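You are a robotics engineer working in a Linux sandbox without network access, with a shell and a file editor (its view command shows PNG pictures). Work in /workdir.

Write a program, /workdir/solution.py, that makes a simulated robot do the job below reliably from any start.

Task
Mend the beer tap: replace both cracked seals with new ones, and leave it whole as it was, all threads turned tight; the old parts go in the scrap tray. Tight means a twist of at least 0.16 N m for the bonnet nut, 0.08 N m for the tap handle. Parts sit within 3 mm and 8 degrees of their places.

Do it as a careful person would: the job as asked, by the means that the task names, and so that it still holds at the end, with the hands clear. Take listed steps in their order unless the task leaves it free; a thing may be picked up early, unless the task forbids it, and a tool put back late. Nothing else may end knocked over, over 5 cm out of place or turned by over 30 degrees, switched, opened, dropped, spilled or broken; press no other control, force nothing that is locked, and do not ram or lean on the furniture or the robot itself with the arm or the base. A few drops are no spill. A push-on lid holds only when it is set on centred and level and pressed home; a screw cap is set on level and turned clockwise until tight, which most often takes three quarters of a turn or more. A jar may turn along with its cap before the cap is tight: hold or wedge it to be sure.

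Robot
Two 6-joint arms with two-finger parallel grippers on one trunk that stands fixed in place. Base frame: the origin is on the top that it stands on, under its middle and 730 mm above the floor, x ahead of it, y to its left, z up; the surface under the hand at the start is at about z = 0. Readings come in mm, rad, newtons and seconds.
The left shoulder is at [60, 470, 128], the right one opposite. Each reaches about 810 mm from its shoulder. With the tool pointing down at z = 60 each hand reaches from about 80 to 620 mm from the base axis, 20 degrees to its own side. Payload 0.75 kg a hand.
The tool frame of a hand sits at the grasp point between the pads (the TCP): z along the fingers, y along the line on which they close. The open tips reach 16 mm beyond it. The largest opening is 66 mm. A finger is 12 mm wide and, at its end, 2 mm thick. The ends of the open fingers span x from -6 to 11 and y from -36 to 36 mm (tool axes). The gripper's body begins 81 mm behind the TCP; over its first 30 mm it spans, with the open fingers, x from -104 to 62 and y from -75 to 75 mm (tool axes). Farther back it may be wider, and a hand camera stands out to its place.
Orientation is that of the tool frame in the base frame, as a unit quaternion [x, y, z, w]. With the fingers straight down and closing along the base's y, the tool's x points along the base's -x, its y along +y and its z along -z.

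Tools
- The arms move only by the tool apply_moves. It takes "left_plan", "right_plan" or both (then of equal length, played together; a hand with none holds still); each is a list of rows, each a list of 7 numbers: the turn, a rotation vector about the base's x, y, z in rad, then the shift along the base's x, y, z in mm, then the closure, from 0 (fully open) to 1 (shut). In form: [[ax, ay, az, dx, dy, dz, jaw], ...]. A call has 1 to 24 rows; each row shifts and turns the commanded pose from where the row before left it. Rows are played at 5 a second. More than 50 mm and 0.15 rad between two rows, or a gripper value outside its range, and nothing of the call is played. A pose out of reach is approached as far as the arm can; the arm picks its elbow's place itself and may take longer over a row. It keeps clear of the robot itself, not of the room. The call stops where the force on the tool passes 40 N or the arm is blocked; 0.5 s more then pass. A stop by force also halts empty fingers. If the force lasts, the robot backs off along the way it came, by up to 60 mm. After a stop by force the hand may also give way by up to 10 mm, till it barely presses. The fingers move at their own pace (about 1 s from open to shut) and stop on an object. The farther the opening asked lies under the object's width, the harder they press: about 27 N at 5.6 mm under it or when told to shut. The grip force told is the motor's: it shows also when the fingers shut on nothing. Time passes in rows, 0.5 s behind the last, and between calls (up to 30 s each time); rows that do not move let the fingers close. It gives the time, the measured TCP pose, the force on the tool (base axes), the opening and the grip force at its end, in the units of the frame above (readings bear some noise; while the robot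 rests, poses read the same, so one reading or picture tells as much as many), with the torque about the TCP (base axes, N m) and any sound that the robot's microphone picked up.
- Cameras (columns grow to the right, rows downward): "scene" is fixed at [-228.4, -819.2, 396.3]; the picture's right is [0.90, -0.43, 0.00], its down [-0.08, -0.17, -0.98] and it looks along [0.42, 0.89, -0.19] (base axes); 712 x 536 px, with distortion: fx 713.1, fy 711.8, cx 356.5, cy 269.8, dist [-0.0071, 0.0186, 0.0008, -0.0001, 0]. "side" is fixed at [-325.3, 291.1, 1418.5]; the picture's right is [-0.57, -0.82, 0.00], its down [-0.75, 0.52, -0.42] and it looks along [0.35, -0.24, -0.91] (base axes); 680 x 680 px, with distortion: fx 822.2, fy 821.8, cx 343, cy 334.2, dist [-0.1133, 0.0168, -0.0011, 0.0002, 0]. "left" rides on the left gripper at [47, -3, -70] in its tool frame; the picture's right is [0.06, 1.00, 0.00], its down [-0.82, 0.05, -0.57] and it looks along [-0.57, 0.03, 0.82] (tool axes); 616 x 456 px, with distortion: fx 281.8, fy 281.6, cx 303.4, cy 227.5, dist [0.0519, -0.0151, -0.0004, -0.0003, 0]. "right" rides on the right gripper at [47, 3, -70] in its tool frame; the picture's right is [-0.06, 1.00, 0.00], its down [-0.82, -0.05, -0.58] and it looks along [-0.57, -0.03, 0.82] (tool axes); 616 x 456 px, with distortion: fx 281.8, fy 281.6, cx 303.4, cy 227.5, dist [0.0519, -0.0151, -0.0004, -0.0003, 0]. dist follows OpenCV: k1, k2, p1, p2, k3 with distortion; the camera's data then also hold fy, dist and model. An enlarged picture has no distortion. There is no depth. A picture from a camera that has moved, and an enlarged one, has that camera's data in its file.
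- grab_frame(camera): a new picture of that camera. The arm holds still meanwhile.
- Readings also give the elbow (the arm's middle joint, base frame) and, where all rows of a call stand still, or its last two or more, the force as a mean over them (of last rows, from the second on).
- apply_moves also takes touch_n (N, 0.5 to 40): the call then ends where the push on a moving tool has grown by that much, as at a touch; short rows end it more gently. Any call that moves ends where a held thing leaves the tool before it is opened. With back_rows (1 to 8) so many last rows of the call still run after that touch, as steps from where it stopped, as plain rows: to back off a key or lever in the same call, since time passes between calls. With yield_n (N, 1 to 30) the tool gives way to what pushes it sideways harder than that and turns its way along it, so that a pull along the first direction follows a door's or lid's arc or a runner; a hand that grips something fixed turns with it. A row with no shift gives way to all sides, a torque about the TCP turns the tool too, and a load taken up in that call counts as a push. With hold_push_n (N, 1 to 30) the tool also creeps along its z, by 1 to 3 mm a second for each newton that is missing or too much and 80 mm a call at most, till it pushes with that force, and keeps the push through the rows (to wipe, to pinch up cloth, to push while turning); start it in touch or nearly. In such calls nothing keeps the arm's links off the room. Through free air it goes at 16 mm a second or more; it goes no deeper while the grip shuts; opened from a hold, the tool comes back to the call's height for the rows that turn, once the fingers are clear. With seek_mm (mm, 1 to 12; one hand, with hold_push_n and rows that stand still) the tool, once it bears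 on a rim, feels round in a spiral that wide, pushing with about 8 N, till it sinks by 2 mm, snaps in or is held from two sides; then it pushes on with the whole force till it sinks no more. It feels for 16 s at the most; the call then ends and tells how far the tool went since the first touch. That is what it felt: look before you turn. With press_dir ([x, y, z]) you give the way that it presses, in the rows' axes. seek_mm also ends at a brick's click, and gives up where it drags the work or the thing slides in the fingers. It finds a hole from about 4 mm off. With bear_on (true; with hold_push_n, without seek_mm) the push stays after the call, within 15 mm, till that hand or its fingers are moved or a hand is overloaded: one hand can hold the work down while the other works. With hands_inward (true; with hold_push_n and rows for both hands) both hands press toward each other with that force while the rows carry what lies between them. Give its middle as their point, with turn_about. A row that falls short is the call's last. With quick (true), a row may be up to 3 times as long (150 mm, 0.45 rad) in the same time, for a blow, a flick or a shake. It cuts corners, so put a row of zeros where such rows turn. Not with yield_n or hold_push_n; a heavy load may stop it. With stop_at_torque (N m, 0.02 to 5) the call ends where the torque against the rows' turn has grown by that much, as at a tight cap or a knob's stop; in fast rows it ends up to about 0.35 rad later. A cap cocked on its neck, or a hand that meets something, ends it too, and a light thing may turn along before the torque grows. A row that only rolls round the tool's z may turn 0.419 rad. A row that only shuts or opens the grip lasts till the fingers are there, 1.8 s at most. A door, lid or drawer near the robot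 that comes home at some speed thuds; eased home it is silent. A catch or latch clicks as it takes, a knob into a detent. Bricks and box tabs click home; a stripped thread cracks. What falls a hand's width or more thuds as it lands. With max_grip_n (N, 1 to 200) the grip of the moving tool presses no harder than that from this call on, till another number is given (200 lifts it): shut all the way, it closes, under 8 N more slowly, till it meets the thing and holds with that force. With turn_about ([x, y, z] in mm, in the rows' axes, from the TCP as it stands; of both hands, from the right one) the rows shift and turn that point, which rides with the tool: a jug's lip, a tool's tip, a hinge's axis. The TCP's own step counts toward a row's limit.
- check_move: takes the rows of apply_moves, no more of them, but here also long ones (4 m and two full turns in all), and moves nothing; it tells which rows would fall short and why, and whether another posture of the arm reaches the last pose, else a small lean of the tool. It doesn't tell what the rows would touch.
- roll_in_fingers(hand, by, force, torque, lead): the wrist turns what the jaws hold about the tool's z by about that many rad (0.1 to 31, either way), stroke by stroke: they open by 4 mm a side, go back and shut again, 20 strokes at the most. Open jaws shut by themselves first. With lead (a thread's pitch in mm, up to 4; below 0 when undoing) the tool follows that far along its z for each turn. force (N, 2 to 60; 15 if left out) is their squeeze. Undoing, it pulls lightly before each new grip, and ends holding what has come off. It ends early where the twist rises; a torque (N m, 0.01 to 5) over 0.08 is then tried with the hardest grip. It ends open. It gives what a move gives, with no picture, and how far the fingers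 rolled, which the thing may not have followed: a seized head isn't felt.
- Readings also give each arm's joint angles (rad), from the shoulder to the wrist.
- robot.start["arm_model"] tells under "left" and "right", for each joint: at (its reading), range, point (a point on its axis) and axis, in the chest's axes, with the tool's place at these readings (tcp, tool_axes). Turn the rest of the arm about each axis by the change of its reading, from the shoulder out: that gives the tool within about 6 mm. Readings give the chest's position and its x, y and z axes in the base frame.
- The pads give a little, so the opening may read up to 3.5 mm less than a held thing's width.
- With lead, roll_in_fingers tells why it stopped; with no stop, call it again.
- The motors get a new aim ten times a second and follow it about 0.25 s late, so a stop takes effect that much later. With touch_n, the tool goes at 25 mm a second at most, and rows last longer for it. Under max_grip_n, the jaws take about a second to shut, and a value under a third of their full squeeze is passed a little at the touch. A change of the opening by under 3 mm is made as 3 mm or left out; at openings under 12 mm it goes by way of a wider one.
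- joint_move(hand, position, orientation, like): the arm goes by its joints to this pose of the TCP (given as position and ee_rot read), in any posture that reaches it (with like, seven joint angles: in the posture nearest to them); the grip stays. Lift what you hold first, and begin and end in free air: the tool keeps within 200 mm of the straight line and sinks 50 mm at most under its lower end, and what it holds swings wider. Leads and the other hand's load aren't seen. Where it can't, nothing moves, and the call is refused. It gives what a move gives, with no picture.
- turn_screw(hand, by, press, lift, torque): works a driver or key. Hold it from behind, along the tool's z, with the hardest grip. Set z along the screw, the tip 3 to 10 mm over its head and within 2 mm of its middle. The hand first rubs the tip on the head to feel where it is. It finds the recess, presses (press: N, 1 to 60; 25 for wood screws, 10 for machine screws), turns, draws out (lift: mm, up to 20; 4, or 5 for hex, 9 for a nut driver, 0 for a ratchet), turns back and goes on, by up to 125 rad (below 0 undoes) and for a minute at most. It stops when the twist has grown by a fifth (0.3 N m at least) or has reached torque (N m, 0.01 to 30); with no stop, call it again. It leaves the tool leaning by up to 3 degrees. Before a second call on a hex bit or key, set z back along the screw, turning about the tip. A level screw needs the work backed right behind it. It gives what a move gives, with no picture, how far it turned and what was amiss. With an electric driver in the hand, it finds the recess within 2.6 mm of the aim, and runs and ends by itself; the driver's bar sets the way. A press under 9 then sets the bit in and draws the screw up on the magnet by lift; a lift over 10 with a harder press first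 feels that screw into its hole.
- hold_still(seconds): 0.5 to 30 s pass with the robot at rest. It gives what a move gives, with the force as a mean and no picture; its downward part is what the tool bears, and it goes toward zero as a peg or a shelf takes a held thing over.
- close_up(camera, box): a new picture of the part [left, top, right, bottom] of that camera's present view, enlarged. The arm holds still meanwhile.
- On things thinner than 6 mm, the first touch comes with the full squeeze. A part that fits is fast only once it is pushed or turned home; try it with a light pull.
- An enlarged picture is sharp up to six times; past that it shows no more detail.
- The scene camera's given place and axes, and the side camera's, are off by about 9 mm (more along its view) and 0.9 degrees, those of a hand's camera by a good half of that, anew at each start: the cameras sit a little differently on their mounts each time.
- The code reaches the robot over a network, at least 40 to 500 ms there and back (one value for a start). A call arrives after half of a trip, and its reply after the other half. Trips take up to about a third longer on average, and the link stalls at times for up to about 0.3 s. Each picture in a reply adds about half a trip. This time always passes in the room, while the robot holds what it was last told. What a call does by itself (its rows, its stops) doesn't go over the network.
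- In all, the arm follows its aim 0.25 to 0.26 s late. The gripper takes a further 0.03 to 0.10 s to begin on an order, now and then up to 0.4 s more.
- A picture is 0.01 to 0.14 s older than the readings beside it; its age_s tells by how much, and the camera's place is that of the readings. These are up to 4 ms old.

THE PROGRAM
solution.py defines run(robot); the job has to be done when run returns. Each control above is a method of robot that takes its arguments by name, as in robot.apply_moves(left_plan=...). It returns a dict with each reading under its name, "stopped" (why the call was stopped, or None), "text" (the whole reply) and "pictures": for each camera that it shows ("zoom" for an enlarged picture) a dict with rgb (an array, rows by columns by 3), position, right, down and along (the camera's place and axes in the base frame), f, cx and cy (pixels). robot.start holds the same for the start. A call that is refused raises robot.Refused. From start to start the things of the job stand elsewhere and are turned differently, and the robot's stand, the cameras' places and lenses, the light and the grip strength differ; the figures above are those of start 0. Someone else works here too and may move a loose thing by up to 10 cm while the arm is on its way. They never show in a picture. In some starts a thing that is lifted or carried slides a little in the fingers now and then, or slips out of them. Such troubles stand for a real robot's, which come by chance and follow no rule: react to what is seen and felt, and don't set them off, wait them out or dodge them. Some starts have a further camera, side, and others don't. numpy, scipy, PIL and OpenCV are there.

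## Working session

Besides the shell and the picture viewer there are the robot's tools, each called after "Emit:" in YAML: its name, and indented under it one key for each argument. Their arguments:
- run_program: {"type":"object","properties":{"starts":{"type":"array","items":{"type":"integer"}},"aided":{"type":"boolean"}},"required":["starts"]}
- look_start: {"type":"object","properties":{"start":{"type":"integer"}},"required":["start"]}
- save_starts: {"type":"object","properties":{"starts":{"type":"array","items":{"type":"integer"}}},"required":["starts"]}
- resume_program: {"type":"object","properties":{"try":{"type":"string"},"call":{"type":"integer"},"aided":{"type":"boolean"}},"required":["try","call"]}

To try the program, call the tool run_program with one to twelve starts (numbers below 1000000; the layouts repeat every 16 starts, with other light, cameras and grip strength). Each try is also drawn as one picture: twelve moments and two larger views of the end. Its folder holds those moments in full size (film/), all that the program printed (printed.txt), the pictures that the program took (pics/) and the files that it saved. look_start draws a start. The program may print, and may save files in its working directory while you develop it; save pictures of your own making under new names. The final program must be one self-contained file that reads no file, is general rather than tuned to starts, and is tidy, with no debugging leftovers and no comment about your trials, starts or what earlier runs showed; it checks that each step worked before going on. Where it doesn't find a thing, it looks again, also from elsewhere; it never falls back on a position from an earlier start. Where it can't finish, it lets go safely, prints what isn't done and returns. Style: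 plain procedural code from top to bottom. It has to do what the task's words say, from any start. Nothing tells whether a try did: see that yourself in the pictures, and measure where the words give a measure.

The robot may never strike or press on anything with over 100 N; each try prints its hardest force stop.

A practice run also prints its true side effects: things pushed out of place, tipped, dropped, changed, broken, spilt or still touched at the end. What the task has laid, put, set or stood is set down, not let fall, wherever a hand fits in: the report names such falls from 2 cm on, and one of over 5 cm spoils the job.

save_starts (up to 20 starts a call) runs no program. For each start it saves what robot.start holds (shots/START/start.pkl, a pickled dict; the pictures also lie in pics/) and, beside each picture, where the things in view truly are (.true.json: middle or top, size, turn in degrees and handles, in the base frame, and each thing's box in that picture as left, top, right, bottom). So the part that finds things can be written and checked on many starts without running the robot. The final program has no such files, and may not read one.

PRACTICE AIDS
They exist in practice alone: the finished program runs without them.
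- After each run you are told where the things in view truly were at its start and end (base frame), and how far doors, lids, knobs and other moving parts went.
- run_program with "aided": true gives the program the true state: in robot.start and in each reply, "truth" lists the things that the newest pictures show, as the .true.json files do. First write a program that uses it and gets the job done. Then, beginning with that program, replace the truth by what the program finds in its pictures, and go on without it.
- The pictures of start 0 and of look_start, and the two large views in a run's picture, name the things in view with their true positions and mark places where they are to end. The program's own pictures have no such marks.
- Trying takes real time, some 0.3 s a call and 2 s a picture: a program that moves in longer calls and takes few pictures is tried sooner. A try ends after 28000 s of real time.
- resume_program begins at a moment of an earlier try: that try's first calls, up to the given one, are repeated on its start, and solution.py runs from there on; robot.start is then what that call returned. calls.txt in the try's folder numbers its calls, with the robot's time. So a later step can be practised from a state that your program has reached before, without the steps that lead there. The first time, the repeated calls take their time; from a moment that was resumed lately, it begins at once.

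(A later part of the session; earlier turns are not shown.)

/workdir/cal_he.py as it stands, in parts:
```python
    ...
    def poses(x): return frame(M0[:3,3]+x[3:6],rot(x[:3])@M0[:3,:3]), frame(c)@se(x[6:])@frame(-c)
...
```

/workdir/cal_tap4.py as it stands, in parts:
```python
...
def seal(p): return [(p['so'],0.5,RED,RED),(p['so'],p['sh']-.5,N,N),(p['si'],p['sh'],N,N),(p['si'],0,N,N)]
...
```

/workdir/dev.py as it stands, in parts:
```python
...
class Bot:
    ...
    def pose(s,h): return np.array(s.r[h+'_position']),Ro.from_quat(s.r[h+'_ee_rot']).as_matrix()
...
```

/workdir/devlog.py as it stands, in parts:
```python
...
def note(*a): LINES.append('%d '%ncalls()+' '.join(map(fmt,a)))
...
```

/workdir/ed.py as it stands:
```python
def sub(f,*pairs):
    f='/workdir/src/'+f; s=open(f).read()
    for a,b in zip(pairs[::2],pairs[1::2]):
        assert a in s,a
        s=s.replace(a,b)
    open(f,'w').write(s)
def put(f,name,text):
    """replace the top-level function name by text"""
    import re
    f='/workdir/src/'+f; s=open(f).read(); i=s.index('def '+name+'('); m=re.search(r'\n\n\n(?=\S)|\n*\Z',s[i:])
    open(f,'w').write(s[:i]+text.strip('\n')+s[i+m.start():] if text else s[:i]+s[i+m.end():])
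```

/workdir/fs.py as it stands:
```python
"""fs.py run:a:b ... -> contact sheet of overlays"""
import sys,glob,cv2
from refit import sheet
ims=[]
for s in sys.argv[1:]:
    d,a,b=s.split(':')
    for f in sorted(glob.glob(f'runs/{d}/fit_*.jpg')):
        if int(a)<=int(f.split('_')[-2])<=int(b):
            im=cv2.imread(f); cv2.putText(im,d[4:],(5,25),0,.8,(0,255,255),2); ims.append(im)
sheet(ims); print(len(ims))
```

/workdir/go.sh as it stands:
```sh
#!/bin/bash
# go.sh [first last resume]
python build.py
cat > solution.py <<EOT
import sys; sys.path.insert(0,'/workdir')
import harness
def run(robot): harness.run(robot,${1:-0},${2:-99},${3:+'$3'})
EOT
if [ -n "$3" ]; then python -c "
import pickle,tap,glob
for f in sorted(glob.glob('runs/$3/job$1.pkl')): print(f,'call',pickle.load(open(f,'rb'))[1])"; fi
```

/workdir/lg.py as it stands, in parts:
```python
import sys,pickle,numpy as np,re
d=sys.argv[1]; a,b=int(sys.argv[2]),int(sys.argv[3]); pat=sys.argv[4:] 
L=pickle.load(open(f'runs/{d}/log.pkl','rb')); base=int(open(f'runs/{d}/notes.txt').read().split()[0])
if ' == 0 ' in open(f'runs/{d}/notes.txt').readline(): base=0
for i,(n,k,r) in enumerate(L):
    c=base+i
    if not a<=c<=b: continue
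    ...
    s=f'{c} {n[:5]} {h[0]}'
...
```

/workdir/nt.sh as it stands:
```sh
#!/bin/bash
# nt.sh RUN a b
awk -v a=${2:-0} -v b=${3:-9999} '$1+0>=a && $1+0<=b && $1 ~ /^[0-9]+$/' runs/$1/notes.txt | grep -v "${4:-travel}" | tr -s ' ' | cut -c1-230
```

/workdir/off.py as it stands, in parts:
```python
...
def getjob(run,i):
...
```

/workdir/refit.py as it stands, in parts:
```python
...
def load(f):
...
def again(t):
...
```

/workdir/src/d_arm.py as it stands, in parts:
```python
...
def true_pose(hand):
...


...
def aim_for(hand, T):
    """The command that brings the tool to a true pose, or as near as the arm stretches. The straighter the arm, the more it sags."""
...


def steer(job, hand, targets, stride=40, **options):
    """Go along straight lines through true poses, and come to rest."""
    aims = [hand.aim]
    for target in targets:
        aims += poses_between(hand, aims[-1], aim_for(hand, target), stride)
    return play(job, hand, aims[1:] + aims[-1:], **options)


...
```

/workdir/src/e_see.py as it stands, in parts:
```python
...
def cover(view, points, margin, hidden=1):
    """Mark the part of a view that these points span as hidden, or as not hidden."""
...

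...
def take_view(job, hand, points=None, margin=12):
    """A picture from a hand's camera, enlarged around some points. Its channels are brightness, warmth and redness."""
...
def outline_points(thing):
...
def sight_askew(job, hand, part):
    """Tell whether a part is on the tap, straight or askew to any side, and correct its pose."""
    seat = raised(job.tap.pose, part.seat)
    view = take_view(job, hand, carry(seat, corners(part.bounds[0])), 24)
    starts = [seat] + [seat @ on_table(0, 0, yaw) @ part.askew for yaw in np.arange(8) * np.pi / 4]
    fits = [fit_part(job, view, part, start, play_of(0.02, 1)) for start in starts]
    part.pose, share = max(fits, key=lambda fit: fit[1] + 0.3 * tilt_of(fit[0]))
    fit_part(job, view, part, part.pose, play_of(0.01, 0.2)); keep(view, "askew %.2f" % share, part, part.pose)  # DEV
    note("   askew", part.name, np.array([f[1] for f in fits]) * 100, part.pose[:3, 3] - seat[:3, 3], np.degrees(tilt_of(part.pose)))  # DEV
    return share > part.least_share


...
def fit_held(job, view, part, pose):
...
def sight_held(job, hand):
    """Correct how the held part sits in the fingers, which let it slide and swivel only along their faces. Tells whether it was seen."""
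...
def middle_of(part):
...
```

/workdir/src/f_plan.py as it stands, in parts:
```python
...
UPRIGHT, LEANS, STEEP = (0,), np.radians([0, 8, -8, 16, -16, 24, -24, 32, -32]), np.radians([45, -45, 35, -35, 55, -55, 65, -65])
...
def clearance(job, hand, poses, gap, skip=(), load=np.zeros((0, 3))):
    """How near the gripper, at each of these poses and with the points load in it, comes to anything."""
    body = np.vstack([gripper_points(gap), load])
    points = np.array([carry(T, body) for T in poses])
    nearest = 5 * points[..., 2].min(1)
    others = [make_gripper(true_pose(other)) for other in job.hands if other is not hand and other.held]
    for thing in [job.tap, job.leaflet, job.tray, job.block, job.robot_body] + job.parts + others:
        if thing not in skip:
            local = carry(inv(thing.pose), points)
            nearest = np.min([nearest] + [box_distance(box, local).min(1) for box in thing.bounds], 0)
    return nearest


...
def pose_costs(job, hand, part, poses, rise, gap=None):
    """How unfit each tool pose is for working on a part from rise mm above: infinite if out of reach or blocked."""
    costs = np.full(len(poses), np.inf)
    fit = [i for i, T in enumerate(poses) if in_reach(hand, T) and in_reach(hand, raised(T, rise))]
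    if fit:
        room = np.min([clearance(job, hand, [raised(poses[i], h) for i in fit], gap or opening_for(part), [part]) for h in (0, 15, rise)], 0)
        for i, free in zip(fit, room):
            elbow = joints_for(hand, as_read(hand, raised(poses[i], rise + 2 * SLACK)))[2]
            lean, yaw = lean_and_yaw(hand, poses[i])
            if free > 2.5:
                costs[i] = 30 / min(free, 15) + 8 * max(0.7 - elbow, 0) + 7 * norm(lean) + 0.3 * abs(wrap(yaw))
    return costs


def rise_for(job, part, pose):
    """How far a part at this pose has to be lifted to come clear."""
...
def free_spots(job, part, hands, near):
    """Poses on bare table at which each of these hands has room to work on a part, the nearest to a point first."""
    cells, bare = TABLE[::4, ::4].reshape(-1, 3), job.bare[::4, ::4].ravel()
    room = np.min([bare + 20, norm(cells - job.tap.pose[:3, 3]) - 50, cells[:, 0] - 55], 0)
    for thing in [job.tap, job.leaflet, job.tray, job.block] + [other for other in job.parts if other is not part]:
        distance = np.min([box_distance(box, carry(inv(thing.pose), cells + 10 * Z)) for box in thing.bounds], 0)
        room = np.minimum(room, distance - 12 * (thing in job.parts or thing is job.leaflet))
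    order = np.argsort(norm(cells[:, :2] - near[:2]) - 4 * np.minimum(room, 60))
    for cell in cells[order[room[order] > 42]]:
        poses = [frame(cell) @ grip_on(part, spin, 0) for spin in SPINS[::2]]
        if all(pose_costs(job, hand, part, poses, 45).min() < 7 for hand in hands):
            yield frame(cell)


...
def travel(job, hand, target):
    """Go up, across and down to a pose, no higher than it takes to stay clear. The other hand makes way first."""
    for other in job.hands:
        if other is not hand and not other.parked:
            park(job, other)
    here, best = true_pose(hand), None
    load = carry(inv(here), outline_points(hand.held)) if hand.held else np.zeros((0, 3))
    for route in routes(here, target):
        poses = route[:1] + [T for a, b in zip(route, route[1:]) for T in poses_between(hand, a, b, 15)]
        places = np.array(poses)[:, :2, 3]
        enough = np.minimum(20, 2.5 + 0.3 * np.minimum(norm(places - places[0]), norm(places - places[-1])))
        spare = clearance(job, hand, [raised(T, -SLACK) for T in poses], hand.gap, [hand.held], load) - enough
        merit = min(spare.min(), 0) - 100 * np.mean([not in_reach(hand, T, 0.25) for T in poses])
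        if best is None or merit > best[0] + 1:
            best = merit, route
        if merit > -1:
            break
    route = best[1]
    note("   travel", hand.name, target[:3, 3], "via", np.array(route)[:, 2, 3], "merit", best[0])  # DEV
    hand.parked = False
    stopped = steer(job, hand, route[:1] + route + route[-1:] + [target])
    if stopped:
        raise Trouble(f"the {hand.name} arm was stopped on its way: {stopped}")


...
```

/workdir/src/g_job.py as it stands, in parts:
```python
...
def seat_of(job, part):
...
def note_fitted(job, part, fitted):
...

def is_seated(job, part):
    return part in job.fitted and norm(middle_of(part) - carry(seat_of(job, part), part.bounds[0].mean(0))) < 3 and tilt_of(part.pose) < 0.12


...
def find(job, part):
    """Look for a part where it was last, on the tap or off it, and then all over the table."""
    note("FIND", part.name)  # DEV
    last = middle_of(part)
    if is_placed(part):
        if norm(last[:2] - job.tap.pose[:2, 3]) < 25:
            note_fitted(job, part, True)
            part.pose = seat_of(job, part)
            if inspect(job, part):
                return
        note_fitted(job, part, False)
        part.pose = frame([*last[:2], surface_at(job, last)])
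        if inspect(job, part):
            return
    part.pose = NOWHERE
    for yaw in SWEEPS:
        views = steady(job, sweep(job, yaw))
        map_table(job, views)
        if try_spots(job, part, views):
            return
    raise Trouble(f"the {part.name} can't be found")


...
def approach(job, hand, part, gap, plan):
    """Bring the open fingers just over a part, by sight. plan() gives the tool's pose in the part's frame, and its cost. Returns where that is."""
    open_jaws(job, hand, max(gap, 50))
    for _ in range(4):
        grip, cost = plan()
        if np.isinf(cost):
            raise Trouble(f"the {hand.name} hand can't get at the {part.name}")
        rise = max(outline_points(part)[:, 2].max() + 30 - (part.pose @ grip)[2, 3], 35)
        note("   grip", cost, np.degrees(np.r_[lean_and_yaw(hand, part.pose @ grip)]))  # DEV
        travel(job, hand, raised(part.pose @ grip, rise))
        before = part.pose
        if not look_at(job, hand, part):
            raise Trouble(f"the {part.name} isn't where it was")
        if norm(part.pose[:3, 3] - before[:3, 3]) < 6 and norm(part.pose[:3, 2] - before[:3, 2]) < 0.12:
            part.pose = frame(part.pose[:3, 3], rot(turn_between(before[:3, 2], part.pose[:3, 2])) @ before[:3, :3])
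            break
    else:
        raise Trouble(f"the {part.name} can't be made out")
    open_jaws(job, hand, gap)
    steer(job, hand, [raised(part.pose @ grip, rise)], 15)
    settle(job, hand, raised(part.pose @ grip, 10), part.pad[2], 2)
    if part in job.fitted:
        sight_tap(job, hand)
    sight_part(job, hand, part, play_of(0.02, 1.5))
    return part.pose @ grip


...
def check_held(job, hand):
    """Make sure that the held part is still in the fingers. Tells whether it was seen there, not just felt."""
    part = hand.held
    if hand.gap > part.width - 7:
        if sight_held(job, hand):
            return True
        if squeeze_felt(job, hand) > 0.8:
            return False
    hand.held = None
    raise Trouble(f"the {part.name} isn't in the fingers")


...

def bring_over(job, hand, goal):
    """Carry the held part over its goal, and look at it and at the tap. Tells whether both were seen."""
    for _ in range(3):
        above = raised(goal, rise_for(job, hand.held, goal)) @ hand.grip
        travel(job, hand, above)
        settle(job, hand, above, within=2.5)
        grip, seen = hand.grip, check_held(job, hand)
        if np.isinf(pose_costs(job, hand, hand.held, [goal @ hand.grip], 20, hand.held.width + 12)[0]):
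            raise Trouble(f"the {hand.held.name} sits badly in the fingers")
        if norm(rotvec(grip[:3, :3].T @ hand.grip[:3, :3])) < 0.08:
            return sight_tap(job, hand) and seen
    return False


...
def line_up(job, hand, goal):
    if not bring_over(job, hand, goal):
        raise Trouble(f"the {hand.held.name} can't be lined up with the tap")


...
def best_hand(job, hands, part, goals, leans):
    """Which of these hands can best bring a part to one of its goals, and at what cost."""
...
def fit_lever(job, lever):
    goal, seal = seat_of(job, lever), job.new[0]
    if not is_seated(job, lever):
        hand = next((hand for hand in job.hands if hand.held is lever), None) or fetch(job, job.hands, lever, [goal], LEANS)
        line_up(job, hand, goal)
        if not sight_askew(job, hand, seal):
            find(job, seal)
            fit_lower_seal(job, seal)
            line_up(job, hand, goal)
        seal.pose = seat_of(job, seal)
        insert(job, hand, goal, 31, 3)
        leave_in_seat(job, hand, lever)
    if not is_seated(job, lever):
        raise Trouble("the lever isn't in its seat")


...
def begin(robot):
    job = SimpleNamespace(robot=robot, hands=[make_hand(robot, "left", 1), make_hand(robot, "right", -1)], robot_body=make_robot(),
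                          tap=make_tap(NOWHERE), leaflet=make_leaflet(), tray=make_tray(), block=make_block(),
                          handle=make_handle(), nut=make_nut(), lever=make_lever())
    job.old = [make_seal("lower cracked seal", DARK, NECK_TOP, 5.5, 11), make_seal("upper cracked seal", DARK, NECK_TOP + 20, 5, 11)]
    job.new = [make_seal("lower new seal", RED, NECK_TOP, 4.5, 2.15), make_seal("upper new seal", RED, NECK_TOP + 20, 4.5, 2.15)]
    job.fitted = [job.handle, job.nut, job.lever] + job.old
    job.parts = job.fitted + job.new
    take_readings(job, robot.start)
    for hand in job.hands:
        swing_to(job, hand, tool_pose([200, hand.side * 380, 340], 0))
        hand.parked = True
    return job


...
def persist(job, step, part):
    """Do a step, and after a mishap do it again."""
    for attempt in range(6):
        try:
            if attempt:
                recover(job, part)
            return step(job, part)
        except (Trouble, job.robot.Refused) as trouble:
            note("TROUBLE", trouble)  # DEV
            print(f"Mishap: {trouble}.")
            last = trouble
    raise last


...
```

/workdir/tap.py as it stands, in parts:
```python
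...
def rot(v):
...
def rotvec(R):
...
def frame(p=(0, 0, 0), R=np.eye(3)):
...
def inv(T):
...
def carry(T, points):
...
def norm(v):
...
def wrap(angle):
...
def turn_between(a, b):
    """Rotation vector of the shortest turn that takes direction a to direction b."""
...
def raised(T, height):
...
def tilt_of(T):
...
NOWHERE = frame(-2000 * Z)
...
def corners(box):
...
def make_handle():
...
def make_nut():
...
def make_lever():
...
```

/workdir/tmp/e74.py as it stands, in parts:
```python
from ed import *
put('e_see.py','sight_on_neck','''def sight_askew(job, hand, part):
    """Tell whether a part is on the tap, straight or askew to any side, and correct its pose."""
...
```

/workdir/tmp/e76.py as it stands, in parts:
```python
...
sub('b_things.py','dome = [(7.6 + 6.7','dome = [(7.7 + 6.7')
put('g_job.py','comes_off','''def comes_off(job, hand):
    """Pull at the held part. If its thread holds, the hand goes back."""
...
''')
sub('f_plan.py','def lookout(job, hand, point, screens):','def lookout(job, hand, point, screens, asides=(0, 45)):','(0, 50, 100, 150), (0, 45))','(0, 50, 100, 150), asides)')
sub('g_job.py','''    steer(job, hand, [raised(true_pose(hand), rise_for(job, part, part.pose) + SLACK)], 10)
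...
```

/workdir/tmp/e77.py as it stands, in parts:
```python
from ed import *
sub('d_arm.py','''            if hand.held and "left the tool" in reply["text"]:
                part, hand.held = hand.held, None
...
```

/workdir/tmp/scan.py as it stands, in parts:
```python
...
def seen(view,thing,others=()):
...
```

```bash
cd /workdir; ./nt.sh 066_start26 500 560 | cut -c1-170; python lg.py 066_start26 537 540 "new seal" | cut -c1-330;  ./nt.sh 066_start25 280 287 xx| cut -c1-170; python - <<'E'
import pickle
L=pickle.load(open('runs/066_start25/log.pkl','rb'))
for i in (306,307):
    n,k,r=L[i]; print(r['text'][:900]); print([[round(x,2) for x in row] for row in k['right_plan'][:6]])
E
```

```text
503 tap left 0.84 350 [0.2 -0.1 0.4] [0.1 0.0 -0.1]
505 part lever 0.87 [-0.1 -0.2 -1.6] [-0.6 0.1 0.0]
505 TRUTH [(w seal,354,111,11,109,36),( lever,274,50,110,-95,1),(w seal,275,50,93,112,0),(et nut,360,208,20,17,0),(handle,188,137,35,-24,0)]
505 == 9 fit the upper new seal
505 ready? left 11.26
505 TAKE left upper new seal
506 grip 10.96 [-20.3 3.3 0.0 52.3]
510 loose upper new seal 0.89 [351.3 111.0 7.1] 37 8
514 settled 1 [0.2 -1.2 -1.1] lag [1.5 0.8 4.5] [-1.0 -0.6 -0.3] elbow 1.60 [0.5 -0.2 0.0]
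516 part upper new seal 0.91 [0.7 -0.3 -0.2] [0.1 0.2 -0.1]
517 settled 0 [0.5 0.1 -0.5] lag [1.8 0.8 4.2] [-0.8 -0.6 -0.2] elbow 1.61 [0.4 0.0 0.0]
522 pinch 21.40 21.40 1.13
527 pinch 20.90 22.40 13.20
532 pinch 21.40 21.40 1.00
537 pinch 20.90 21.10 1.47
537 gap 21.10
540 in hand 0.00 35 [6.4 0.0 21.8] [-0.0 15.4 0.0]
543 TROUBLE the upper new seal isn't in the fingers
545 FIND upper new seal
549 tap left 0.81 83 [-0.1 -1.2 -0.9] [-0.1 -0.6 0.3]
551 loose upper new seal 1.00 [352.8 111.6 7.2] 40 00029990020002000500000700
551 ready? left 12.88
551 TAKE left upper new seal
552 grip 12.58 [-25.7 6.7 0.0 -67.8]
556 tap left 0.82 140 [2.4 0.9 0.2] [-0.1 -0.8 0.0]
558 loose upper new seal 0.82 [353.1 111.3 7.4] 42 8
537 apply l 1 d[0. 0. 0.] j0.68 p[357.8,123.2,23.2] F[-3.2,3.5,0.2] M0.16 g21.1/1.5 q1.39   [('new seal',[354.0,111.0,11.0],125.0,37),('new seal',[275.0,50.0,93.0],112.0,0)]
538 apply l 7 d[ 2.4  2.4 58.8] j0.68 p[353.7,126.4,65.7] F[0.3,-1.0,-8.1] M0.12 g20.5/0.1 q1.47   [('new seal',[352.0,113.0,12.0],121.0,42),('new seal',[275.0,50.0,93.0],112.0,0)]
539 hold_ r p[228.2,-355.9,207.9] F[0.1,-0.8,-0.8] M0.01 g37.6/0.1 q0.71   [('new seal',[352.0,113.0,12.0],121.0,42),('new seal',[275.0,50.0,93.0],112.0,0)]
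540 close l [('new seal',[352.0,113.0,12.0],121.0,42),('new seal',[275.0,50.0,93.0],112.0,0)]
283 loose lower cracked seal 0.81 [219.7 -284.5 7.0] 1 78445300356400000300400000
283 TRUTH [(w seal,261,200,5,-57,0),( lever,231,355,183,-175,5),(w seal,258,-23,13,24,0),(et nut,283,-142,20,-131,0),(handle,113,-161,35,-165,0),(d seal,222,-285,9,-26,0)
283 == 7 fit the lower new seal
283 ready? right 13.11
283 TAKE right lower new seal
284 grip 13.41 [-4.0 6.9 0.0 210.0]
284 travel right [253.1 -20.6 62.2] via [142.4 142.4] merit 0.00
t: 483.9
left_position: [228.8, 350.9, 209.3]
left_ee_rot: [-0.004, 1.0, -0.024, -0.006]
left_wrist_force: [0.5, -0.6, -0.6]
left_moment: [0.01, 0.01, -0.01]
left_finger_gap: 7.3
left_finger_force: 33.1
left_joint angles: [0.569, -0.517, 0.0, 2.119, 0.047, 1.524, 0.572]
left_elbow: [-20.9, 521.7, 418.2]
right_position: [251.4, -21.1, 72.2]
right_ee_rot: [0.961, 0.271, -0.042, 0.045]
right_wrist_force: [3.1, 7.7, 2.5]
right_moment: [-0.28, 0.24, -0.05]
right_finger_gap: 21.1
right_finger_force: 3.1
right_joint angles: [1.164, 0.609, 0.0, 1.194, 0.007, 1.459, -2.529]
right_elbow: [147.1, -267.0, 340.0]
right joints allow a turn about the tool's z of: [5.585, -0.524]
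chest position: [-0.0, 0.0, 127.9]
chest axes: [[1.0, 0.0, 0.0], [0.0, 1.0, 0.0], [0.0, 0.0, 1.0]]
stops so far: 1, the hardest at 40 N
stopped in row 3 (right hand): the force on the tool passed its limit at 40 N (the readings
[[-0.02, 0.01, 0.0, -2.2, -1.15, 21.85, 0.68], [-0.02, 0.01, 0.0, -2.2, -1.15, 21.85, 0.68], [0.0, 0.0, 0.0, 0.0, 0.0, 0.0, 0.68], [-0.0, -0.02, -0.13, -2.68, -0.82, 0.5, 0.68], [-0.0, -0.02, -0.13, -2.68, -0.82, 0.5, 0.68], [0.0, -0.02, -0.13, -2.68, -0.82, 0.5, 0.68]]
t: 486.1
left_position: [228.8, 350.9, 209.3]
left_ee_rot: [-0.004, 1.0, -0.024, -0.006]
left_wrist_force: [-0.2, 1.0, -0.6]
left_moment: [0.02, 0.02, 0.01]
left_finger_gap: 7.3
left_finger_force: 32.5
left_joint angles: [0.569, -0.517, 0.0, 2.119, 0.047, 1.524, 0.572]
left_elbow: [-20.9, 521.7, 418.2]
right_position: [252.1, -20.1, 120.3]
right_ee_rot: [0.96, 0.272, -0.045, 0.054]
right_wrist_force: [2.2, 4.1, -6.5]
right_moment: [0.36, -0.05, -0.07]
right_finger_gap: 20.4
right_finger_force: 0.0
right_joint angles: [1.166, 0.597, 0.0, 1.056, 0.0, 1.628, -2.529]
right_elbow: [146.0, -270.0, 343.1]
right joints allow a turn about the tool's z of: [5.585, -0.524]
chest position: [-0.0, 0.0, 127.9]
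chest axes: [[1.0, 0.0, 0.0], [0.0, 1.0, 0.0], [0.0, 0.0, 1.0]]
stops so far: 1, the hardest at 40 N
[[0.0, -0.0, 0.0, -0.15, 0.28, 8.82, 0.68], [0.0, -0.0, 0.0, -0.15, 0.28, 8.82, 0.68], [0.0, -0.0, 0.0, -0.15, 0.28, 8.82, 0.68], [0.0, -0.0, 0.0, -0.15, 0.28, 8.82, 0.68], [0.0, -0.0, 0.0, -0.15, 0.28, 8.82, 0.68], [0.0, -0.0, 0.0, -0.15, 0.28, 8.82, 0.68]]
```

```bash
cd /workdir; python fs.py 066_start25:286:320; ls runs/066_start25/film
```

```text
7
00_0s.png
01_36s.png
02_97s.png
03_122s.png
04_173s.png
05_244s.png
06_340s.png
07_467s.png
08_650s.png
09_760s.png
10_889s.png
11_1012s.png
```

View /workdir/tmp/m.png

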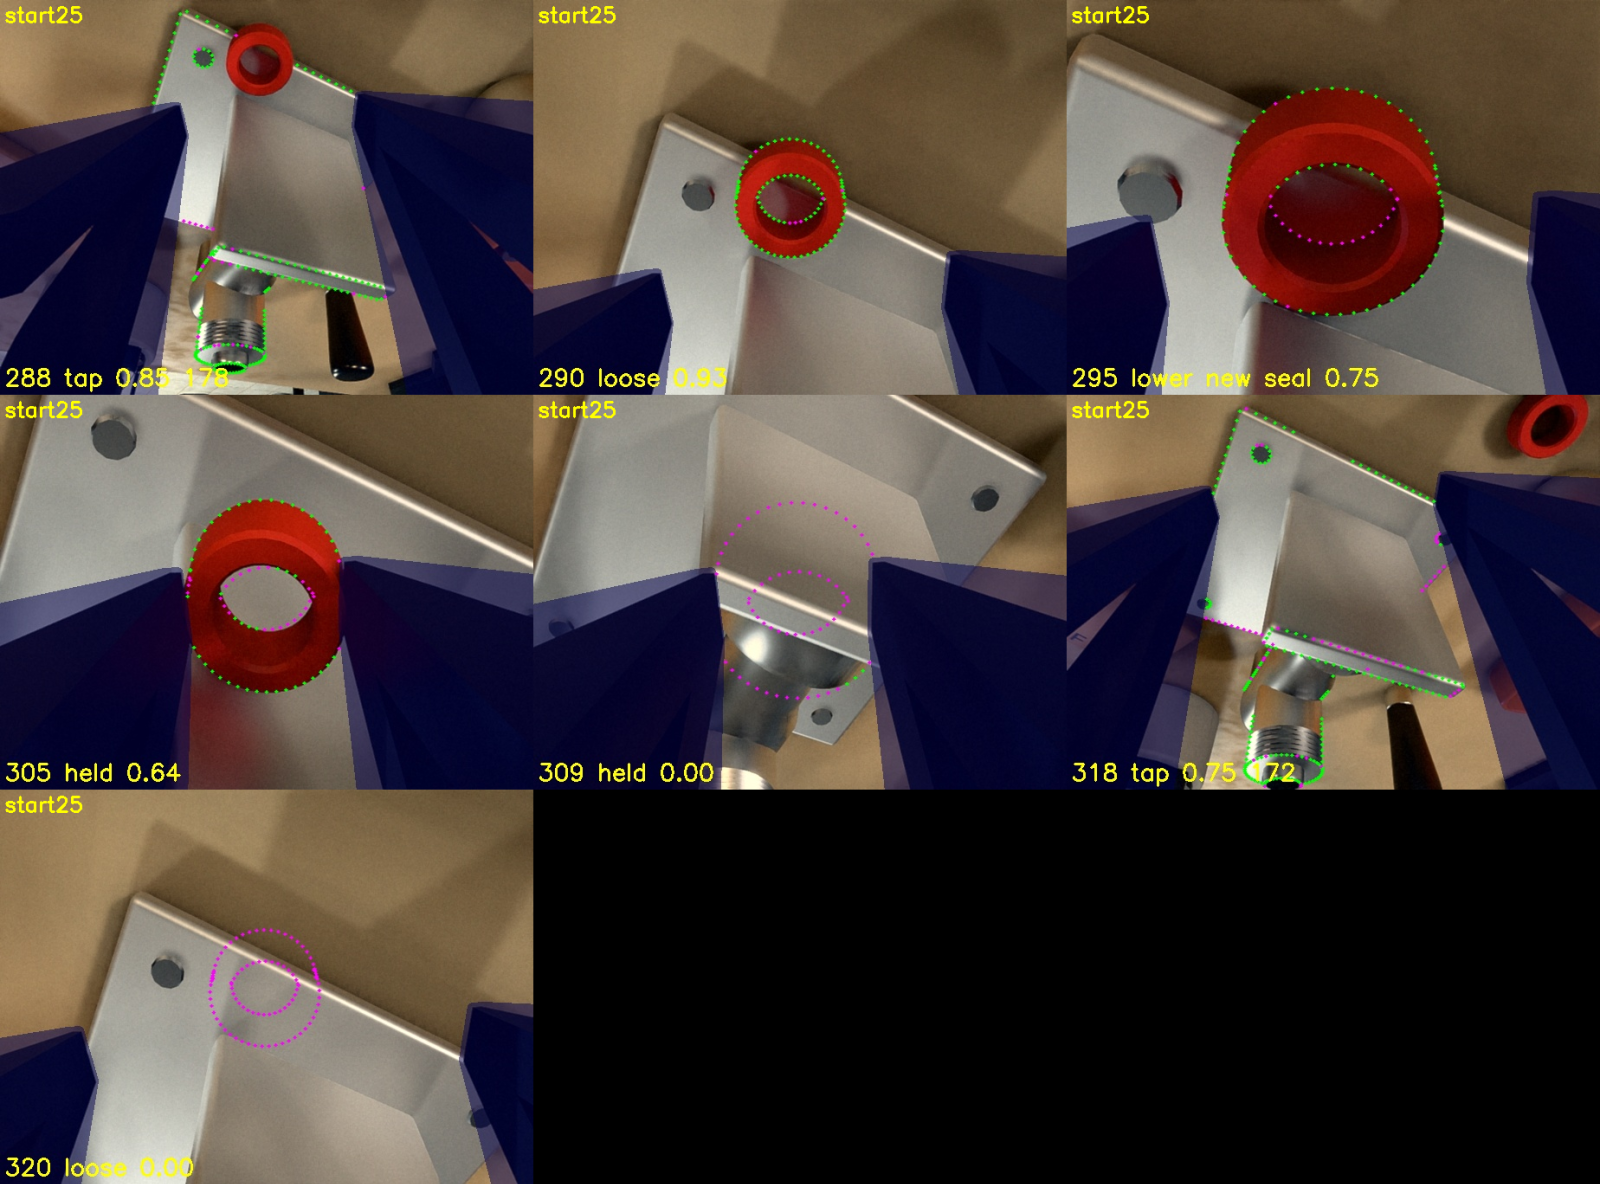

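```bash
cd /workdir; ./nt.sh 066_start17 355 570 | grep -v -e "tap left 0.00" -e "tap right 0.00" -e down -e ERR | cut -c1-150 | head -90
```

```text
357 settled 5 [0.5 -0.3 0.1] lag [-0.8 1.9 0.4] [0.6 -0.2 -0.3] elbow 1.13 [0.1 -0.1 -0.0]
366 tap right 0.83 265 [0.1 -0.1 0.0] [0.1 0.1 0.2]
368 askew lower new seal [61.9 29.8 44.0 30.4 39.8 38.3 35.0 28.0 45.6] [-0.2 -0.1 0.2] 0.16
368 CENTRE 88.14
372 settled 1 [-0.2 -0.3 0.9] lag [-1.3 1.5 7.2] [1.2 -0.4 -0.1] elbow 1.13 [0.5 -0.0 0.1]
374 tap right 0.82 224 [0.3 -0.2 0.2] [0.3 -1.4 -0.1]
376 settled 1 [-0.1 0.4 -1.3] lag [-1.4 1.9 3.1] [0.9 -0.4 -0.3] elbow 1.16 [-0.3 0.1 -0.0]
381 tap right 0.87 264 [0.0 0.4 0.0] [0.0 -0.1 -0.2]
383 askew lower new seal [63.0 34.8 27.9 34.2 0.0 23.3 35.4 32.8 40.0] [-0.3 0.1 0.1] 0.28
383 TRUTH [(w seal,125,0,93,158,0),( lever,230,358,170,-1,2),(w seal,203,-21,13,-179,0),(et nut,239,-113,20,-135,0),(handle,121,-124,35,-171,0)]
383 == 8 put the lever back
386 settled 0 [0.8 0.3 3.5] lag [1.2 0.2 -0.3] [-0.6 0.2 -0.1] elbow 0.91 [-0.5 -0.1 0.0]
388 in hand 0.93 1 [0.7 0.1 39.2] [-0.2 -1.0 0.0]
390 tap left 0.91 290 [-0.4 -0.3 -0.2] [-0.0 -0.1 0.1]
392 askew lower new seal [38.9 33.8 27.5 31.8 26.2 0.0 0.0 0.0 0.0] [-0.3 1.9 2.3] 13.11
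392 FIND lower new seal
397 tap right 0.31 72 [-2.2 0.5 -0.2] [0.1 0.3 0.3]
397 tap right 0.34 104 [-16.5 8.4 -5.3] [-0.9 -0.3 1.9]
399 loose lower new seal 0.00 [123.7 5.4 8.2] 0 0
425 tap left 0.84 311 [1.1 -0.3 -0.3] [0.6 -0.9 0.2]
425 tap left 0.83 293 [1.3 -1.9 0.9] [-0.1 -0.3 -0.0]
425 tap left 0.96 94 [0.8 -1.3 0.2] [-0.1 -0.2 -0.1]
425 tap right 0.84 233 [-2.0 3.3 -2.1] [0.2 0.8 0.2]
425 tap right 0.85 324 [-1.7 -0.1 -1.2] [-0.5 0.7 -0.4]
425 tap right 0.95 145 [-3.0 -2.5 1.0] [-0.1 0.2 -0.1]
425 spot [131.6 -42.1 8.0]
429 tap right 0.75 208 [5.2 -0.6 1.3] [0.7 -0.1 0.5]
431 loose lower new seal 0.00 [141.3 0.2 7.4] 0 00000000000000000000000000
431 spot [134.1 49.1 8.0]
435 loose lower new seal 0.00 [134.1 49.1 0.0] 0 0
435 spot [157.7 49.6 8.0]
439 loose lower new seal 0.00 [157.7 49.6 0.0] 0 0
439 spot [156.0 -43.3 8.0]
444 loose lower new seal 0.00 [156.0 -43.3 0.0] 0 0
471 tap left 0.53 55 [-1.7 0.5 -0.1] [0.3 0.8 -0.2]
471 tap left 0.43 47 [0.0 -1.8 -1.6] [0.6 0.1 0.0]
471 tap left 0.57 79 [-1.0 -0.4 -1.2] [0.0 0.4 0.1]
471 tap left 0.57 79 [-1.1 -1.4 -2.9] [0.1 0.5 0.4]
471 tap left 0.78 159 [-1.0 -0.0 -0.9] [-0.5 -0.0 -0.1]
471 tap left 0.87 306 [0.1 -1.0 0.2] [0.0 -0.0 0.1]
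471 tap right 0.88 306 [1.9 2.6 -0.9] [0.3 -1.3 -0.2]
471 tap right 0.84 305 [-0.5 -0.8 -0.3] [-0.4 0.6 -0.2]
471 tap right 0.94 222 [-1.8 -0.8 0.0] [-0.4 0.6 0.1]
471 tap right 0.86 171 [-2.8 -0.3 -0.2] [0.1 0.2 0.1]
471 spot [73.7 -53.9 8.0]
475 loose lower new seal 0.00 [73.7 -54.0 -0.0] 0 0
475 spot [124.9 62.1 8.0]
480 tap right 0.74 100 [6.4 -1.7 0.3] [1.1 -1.0 0.1]
482 loose lower new seal 0.00 [124.9 62.1 0.0] 0 00000000000000000000000000
482 spot [96.4 -49.6 8.0]
487 tap right 0.76 175 [-2.2 2.1 1.0] [-0.3 0.9 -0.0]
489 loose lower new seal 0.00 [95.8 -49.3 -0.1] 0 0
489 spot [74.2 53.8 8.0]
493 loose lower new seal 0.00 [74.1 53.6 -0.0] 0 0
519 spot [190.1 -261.1 8.0]
523 loose lower new seal 0.24 [201.9 -256.2 9.7] 29 00000002222000000000000000
523 spot [165.2 -221.1 8.0]
527 loose lower new seal 0.23 [176.3 -215.7 9.7] 30 00000000200000000000000000
527 TROUBLE the lower new seal can't be found
530 in hand 0.94 1 [0.6 0.1 38.7] [-0.0 -1.3 0.0]
533 settled 0 [0.6 -0.3 -1.3] lag [1.5 0.1 -0.9] [-0.9 0.2 -0.2] elbow 0.94 [-0.4 0.1 -0.1]
535 in hand 0.84 1 [0.6 0.1 38.8] [-0.2 -1.3 0.0]
537 tap left 0.90 274 [-2.3 4.7 -0.3] [0.1 1.2 -0.0]
539 askew lower new seal [52.5 0.0 37.3 47.4 0.0 0.0 0.0 0.0 0.0] [-0.0 1.6 2.7] 12.99
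543 settled 3 [0.3 -0.2 1.0] lag [2.2 0.4 0.2] [-1.0 0.0 -0.0] elbow 0.95 [-0.2 0.0 0.2]
561 tap left 0.85 352 [-0.2 -0.3 0.2] [0.0 -0.0 -0.2]
563 part lever 0.89 [0.2 -0.0 -1.5] [-0.0 -0.0 0.0]
563 TRUTH [(w seal,125,0,93,158,0),( lever,125,0,110,-95,0),(w seal,203,-21,13,-179,0),(et nut,239,-113,20,-135,0),(handle,121,-124,35,-171,0)]
563 == 9 fit the upper new seal
563 ready? right 16.60
563 TAKE right upper new seal
564 grip 16.90 [4.1 15.5 -0.0 165.0]
569 tap right 0.79 190 [-1.3 -4.9 1.0] [0.4 -0.4 0.4]
```

```bash
cd /workdir; cp -r src src_ctx8; cat ed.py; cat > tmp/e78.py <<'E'
from ed import *
sub('f_plan.py',
"""if other is not hand and other.held]""","""if other is not hand and other.held and other.parked]""",
"""                costs[i] = 30 / min(free, 15) + 8 * max(0.7 - elbow, 0) + 7 * norm(lean) + 0.3 * abs(wrap(yaw))
""","""                failures = sum(norm(T[:3, 3] - poses[i][:3, 3]) < 10 and norm(rotvec(T[:3, :3].T @ poses[i][:3, :3])) < 0.2 for T in job.failed)
                costs[i] = 30 / min(free, 15) + 8 * max(0.7 - elbow, 0) + 7 * norm(lean) + 0.3 * abs(wrap(yaw)) + 4 * failures
""",
'''    """Poses on bare table at which each of these hands has room to work on a part, the nearest to a point first."""''',
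'''    """Poses on bare table at which each of these hands has room to work on a part: near a point, but not in the way to a new seal."""''',
"""    order = np.argsort(norm(cells[:, :2] - near[:2]) - 4 * np.minimum(room, 60))
""","""    crowding = sum(np.maximum(170 - norm(cells - middle_of(seal)), 0) for seal in job.new if seal is not part and seal not in job.fitted)
    order = np.argsort(norm(cells[:, :2] - near[:2]) - 4 * np.minimum(room, 60) + 3 * crowding)
""",
"""    stopped = steer(job, hand, route[:1] + route + route[-1:] + [target])
""","""    straight_up = raised(sent_pose(hand), route[0][2, 3] - here[2, 3])
    stopped = steer(job, hand, [straight_up, straight_up] + route[1:] + [route[-1], target])
""")
sub('d_arm.py',
"""def steer(job""",'''def sent_pose(hand):
    """The true pose that the present command stands for."""
    return hand.aim @ inv(aim_for(hand, true_pose(hand))) @ true_pose(hand)


def steer(job''')
sub('e_see.py',
'''    """Tell whether a part is on the tap, straight or askew to any side, and correct its pose."""''',
'''    """Tell whether a part is on the tap, straight or askew to any side, and correct its pose. In doubt, only a new seal counts as askew."""''',
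"""    part.pose, share = max(fits, key=lambda fit: fit[1] + 0.3 * tilt_of(fit[0]))
""","""    part.pose = max(fits, key=lambda fit: fit[1] + (0.3 if part in job.new else -1) * tilt_of(fit[0]))[0]
    share = max(share for _, share in fits)
""")
put('e_see.py','sight_held','''def sight_held(job, hand, margin):
    """Correct how the held part sits in the fingers, which let it slide and swivel only along their faces. Tells whether it was seen."""
    part = hand.held
    view = take_view(job, hand, outline_points(part), margin)
    if part is job.lever:
        cover(view, carry(true_pose(hand), corners(np.array([[-8, -3.3, -22], [6, 3.3, 0]]))), 0, 0)
    spin = frame(R=rot(np.arctan2(-hand.grip[0, 1], hand.grip[1, 1]) * Z))
    T, share = fit_held(job, view, part, part.pose @ spin)
    if share > 0.55:
        part.pose = T @ inv(spin)
        hand.grip = inv(part.pose) @ true_pose(hand)
    note("   in hand", round(share, 2), view.n, inv(hand.grip)[:3, 3], np.degrees(turn_between(-Z, inv(hand.grip)[:3, 2])))  # DEV
    return share > 0.55
''')
sub('g_job.py',
"""        if sight_held(job, hand):""","""        if sight_held(job, hand, 30) or sight_held(job, hand, 80):""",
"""def is_seated(job""",'''def note_seated(job, part):
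    part.pose = seat_of(job, part)
    note_fitted(job, part, True)


def is_seated(job''',
"""            note_fitted(job, part, True)
            part.pose = seat_of(job, part)
""","""            note_seated(job, part)
""",
"""    part.pose = seat_of(job, part)
    note_fitted(job, part, True)
    let_go""","""    note_seated(job, part)
    let_go""",
"""        seal.pose = seat_of(job, seal)
        insert""","""        note_seated(job, seal)
        insert""",
"""        travel(job, hand, raised(part.pose @ grip, rise))
        before""","""        job.last_grip = part.pose @ grip
        travel(job, hand, raised(part.pose @ grip, rise))
        before""",
"""def bring_over(job, hand, goal):""","""def bring_over(job, hand, goal, higher=0):""",
"""rise_for(job, hand.held, goal)) @ hand.grip
        travel""","""rise_for(job, hand.held, goal) + higher) @ hand.grip
        travel""",
"""    if not bring_over(job, hand, goal):""","""    if not any(bring_over(job, hand, goal, higher) for higher in (0, 12, 25)):""",
"""handle=make_handle(), nut=make_nut(), lever=make_lever())""","""handle=make_handle(), nut=make_nut(), lever=make_lever(), last_grip=NOWHERE, failed=[])""",
'''    """Do a step, and after a mishap do it again."""''','''    """Do a step, and after a mishap do it again, if possible with another grip."""''',
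"""            last = trouble
""","""            job.failed.append(job.last_grip)
            last = trouble
""")
E
./py tmp/e78.py && ./go.sh && python undef.py; cat > tmp/h2.py <<'E'
from off import *
import glob
for d in sorted(glob.glob('runs/06[56]_*')):
    run=d[5:]; job=getjob(run,1)
    out=[]
    for part in (job.handle,job.nut):
        hand,_=best_hand(job,job.hands,part,[],UPRIGHT)
        s=next(free_spots(job,part,[hand],job.tap.pose[:3,3]+hand.side*60*Y),None)
        part.pose=s; note_fitted(job,part,False); out.append((hand.name,s[:2,3]))
    print(run,job.tap.pose[:2,3],[s.pose[:2,3] for s in job.new],out)
E
./py tmp/h2.py
```

```text
def sub(f,*pairs):
    f='/workdir/src/'+f; s=open(f).read()
    for a,b in zip(pairs[::2],pairs[1::2]):
        assert a in s,a
        s=s.replace(a,b)
    open(f,'w').write(s)
def put(f,name,text):
    """replace the top-level function name by text"""
    import re
    f='/workdir/src/'+f; s=open(f).read(); i=s.index('def '+name+'('); m=re.search(r'\n\n\n(?=\S)|\n*\Z',s[i:])
    open(f,'w').write(s[:i]+text.strip('\n')+s[i+m.start():] if text else s[:i]+s[i+m.end():])
unused top set()
065_start12 [174.6  50.2] [array([109.5, 166.2]), array([154.4, 337.2])] [('left', array([160., -70.])), ('left', array([270., 160.]))]
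065_start14 [179.3 -49.1] [array([231.2,  88.4]), array([259.2, 258. ])] [('right', array([ 120., -170.])), ('right', array([ 200., -160.]))]
065_start15 [172.8  49. ] [array([137.8,  96.2]), array([218.1, 144.5])] [('left', array([130., 290.])), ('left', array([290., -60.]))]
065_start19 [177.4  10.6] [array([318.7, 190.8]), array([82.5, 18.9])] [('right', array([ 200., -110.])), ('right', array([ 290., -110.]))]
065_start23 [130.8  -2. ] [array([103.1, 105. ]), array([262.2, 274.1])] [('right', array([ 130., -310.])), ('right', array([ 240., -300.]))]
065_start4 [181.9 -52.4] [array([279.8, 218.4]), array([256.3, 136.9])] [('right', array([ 240., -170.])), ('right', array([ 110., -150.]))]
066_start16 [126.2 -48.1] [array([109.7, 108.6]), array([ 158.7, -110.1])] [('right', array([ 190., -280.])), ('right', array([ 280., -250.]))]
066_start17 [124.4   3.3] [array([218.1, 104.6]), array([200.8, -15.5])] [('right', array([ 100., -150.])), ('right', array([ 260., -180.]))]
066_start19 [177.7  10.7] [array([319.2, 190.7]), array([91. , 14.3])] [('left', array([120., 190.])), ('right', array([ 210., -110.]))]
066_start21 [225.4   6.3] [array([271.5, 117.8]), array([296.8, 216.5])] [('left', array([110.,  60.])), ('right', array([ 270., -110.]))]
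066_start24 [124.3  -3.2] [array([183.5,  99.8]), array([ 97.6, 276. ])] [('right', array([ 130., -120.])), ('right', array([ 120., -210.]))]
066_start25 [171.1 -45.9] [array([253.8, -20.2]), array([259.4, 201.2])] [('right', array([ 110., -160.])), ('right', array([ 110., -240.]))]
066_start26 [276.7  50.6] [array([147.4,  51.9]), array([353.1, 111.2])] [('left', array([140., 220.])), ('left', array([320., 280.]))]
066_start27 [164.9  55.7] [array([280.2,  86.7]), array([207.5, 153.9])] [('left', array([160., -70.])), ('left', array([120., 290.]))]
```

```bash
cd /workdir; cat > tmp/e79.py <<'E'
from ed import *
sub('f_plan.py',
"""    crowding = sum(np.maximum(170 - norm(cells - middle_of(seal)), 0) for seal in job.new if seal is not part and seal not in job.fitted)
""","""    cramped = [seal for seal in job.new if seal is not part and seal not in job.fitted and norm(middle_of(seal) - job.tap.pose[:3, 3]) < 120]
    crowding = sum(np.maximum(160 - norm(cells - middle_of(seal)), 0) for seal in cramped)
""","but not in the way to a new seal","but not beside a cramped seal")
E
./py tmp/e79.py && ./go.sh && ./py tmp/h2.py
```

```text
065_start12 [174.6  50.2] [array([109.5, 166.2]), array([154.4, 337.2])] [('left', array([190., 160.])), ('left', array([130., 250.]))]
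065_start14 [179.3 -49.1] [array([231.2,  88.4]), array([259.2, 258. ])] [('right', array([ 120., -170.])), ('right', array([ 200., -160.]))]
065_start15 [172.8  49. ] [array([137.8,  96.2]), array([218.1, 144.5])] [('left', array([120., 270.])), ('left', array([110., -60.]))]
065_start19 [177.4  10.6] [array([318.7, 190.8]), array([82.5, 18.9])] [('right', array([ 180., -110.])), ('right', array([ 270., -110.]))]
065_start23 [130.8  -2. ] [array([103.1, 105. ]), array([262.2, 274.1])] [('right', array([ 130., -310.])), ('right', array([ 240., -300.]))]
065_start4 [181.9 -52.4] [array([279.8, 218.4]), array([256.3, 136.9])] [('right', array([ 240., -170.])), ('right', array([ 110., -150.]))]
066_start16 [126.2 -48.1] [array([109.7, 108.6]), array([ 158.7, -110.1])] [('right', array([ 190., -270.])), ('right', array([190.,  70.]))]
066_start17 [124.4   3.3] [array([218.1, 104.6]), array([200.8, -15.5])] [('right', array([ 110., -130.])), ('right', array([ 250., -160.]))]
066_start19 [177.7  10.7] [array([319.2, 190.7]), array([91. , 14.3])] [('left', array([120., 190.])), ('right', array([ 200., -110.]))]
066_start21 [225.4   6.3] [array([271.5, 117.8]), array([296.8, 216.5])] [('left', array([170., 120.])), ('right', array([ 270., -110.]))]
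066_start24 [124.3  -3.2] [array([183.5,  99.8]), array([ 97.6, 276. ])] [('right', array([ 130., -120.])), ('right', array([ 120., -210.]))]
066_start25 [171.1 -45.9] [array([253.8, -20.2]), array([259.4, 201.2])] [('right', array([ 110., -160.])), ('right', array([ 110., -240.]))]
066_start26 [276.7  50.6] [array([147.4,  51.9]), array([353.1, 111.2])] [('left', array([190., 140.])), ('left', array([180., -30.]))]
066_start27 [164.9  55.7] [array([280.2,  86.7]), array([207.5, 153.9])] [('left', array([120., 290.])), ('left', array([160., -70.]))]
```

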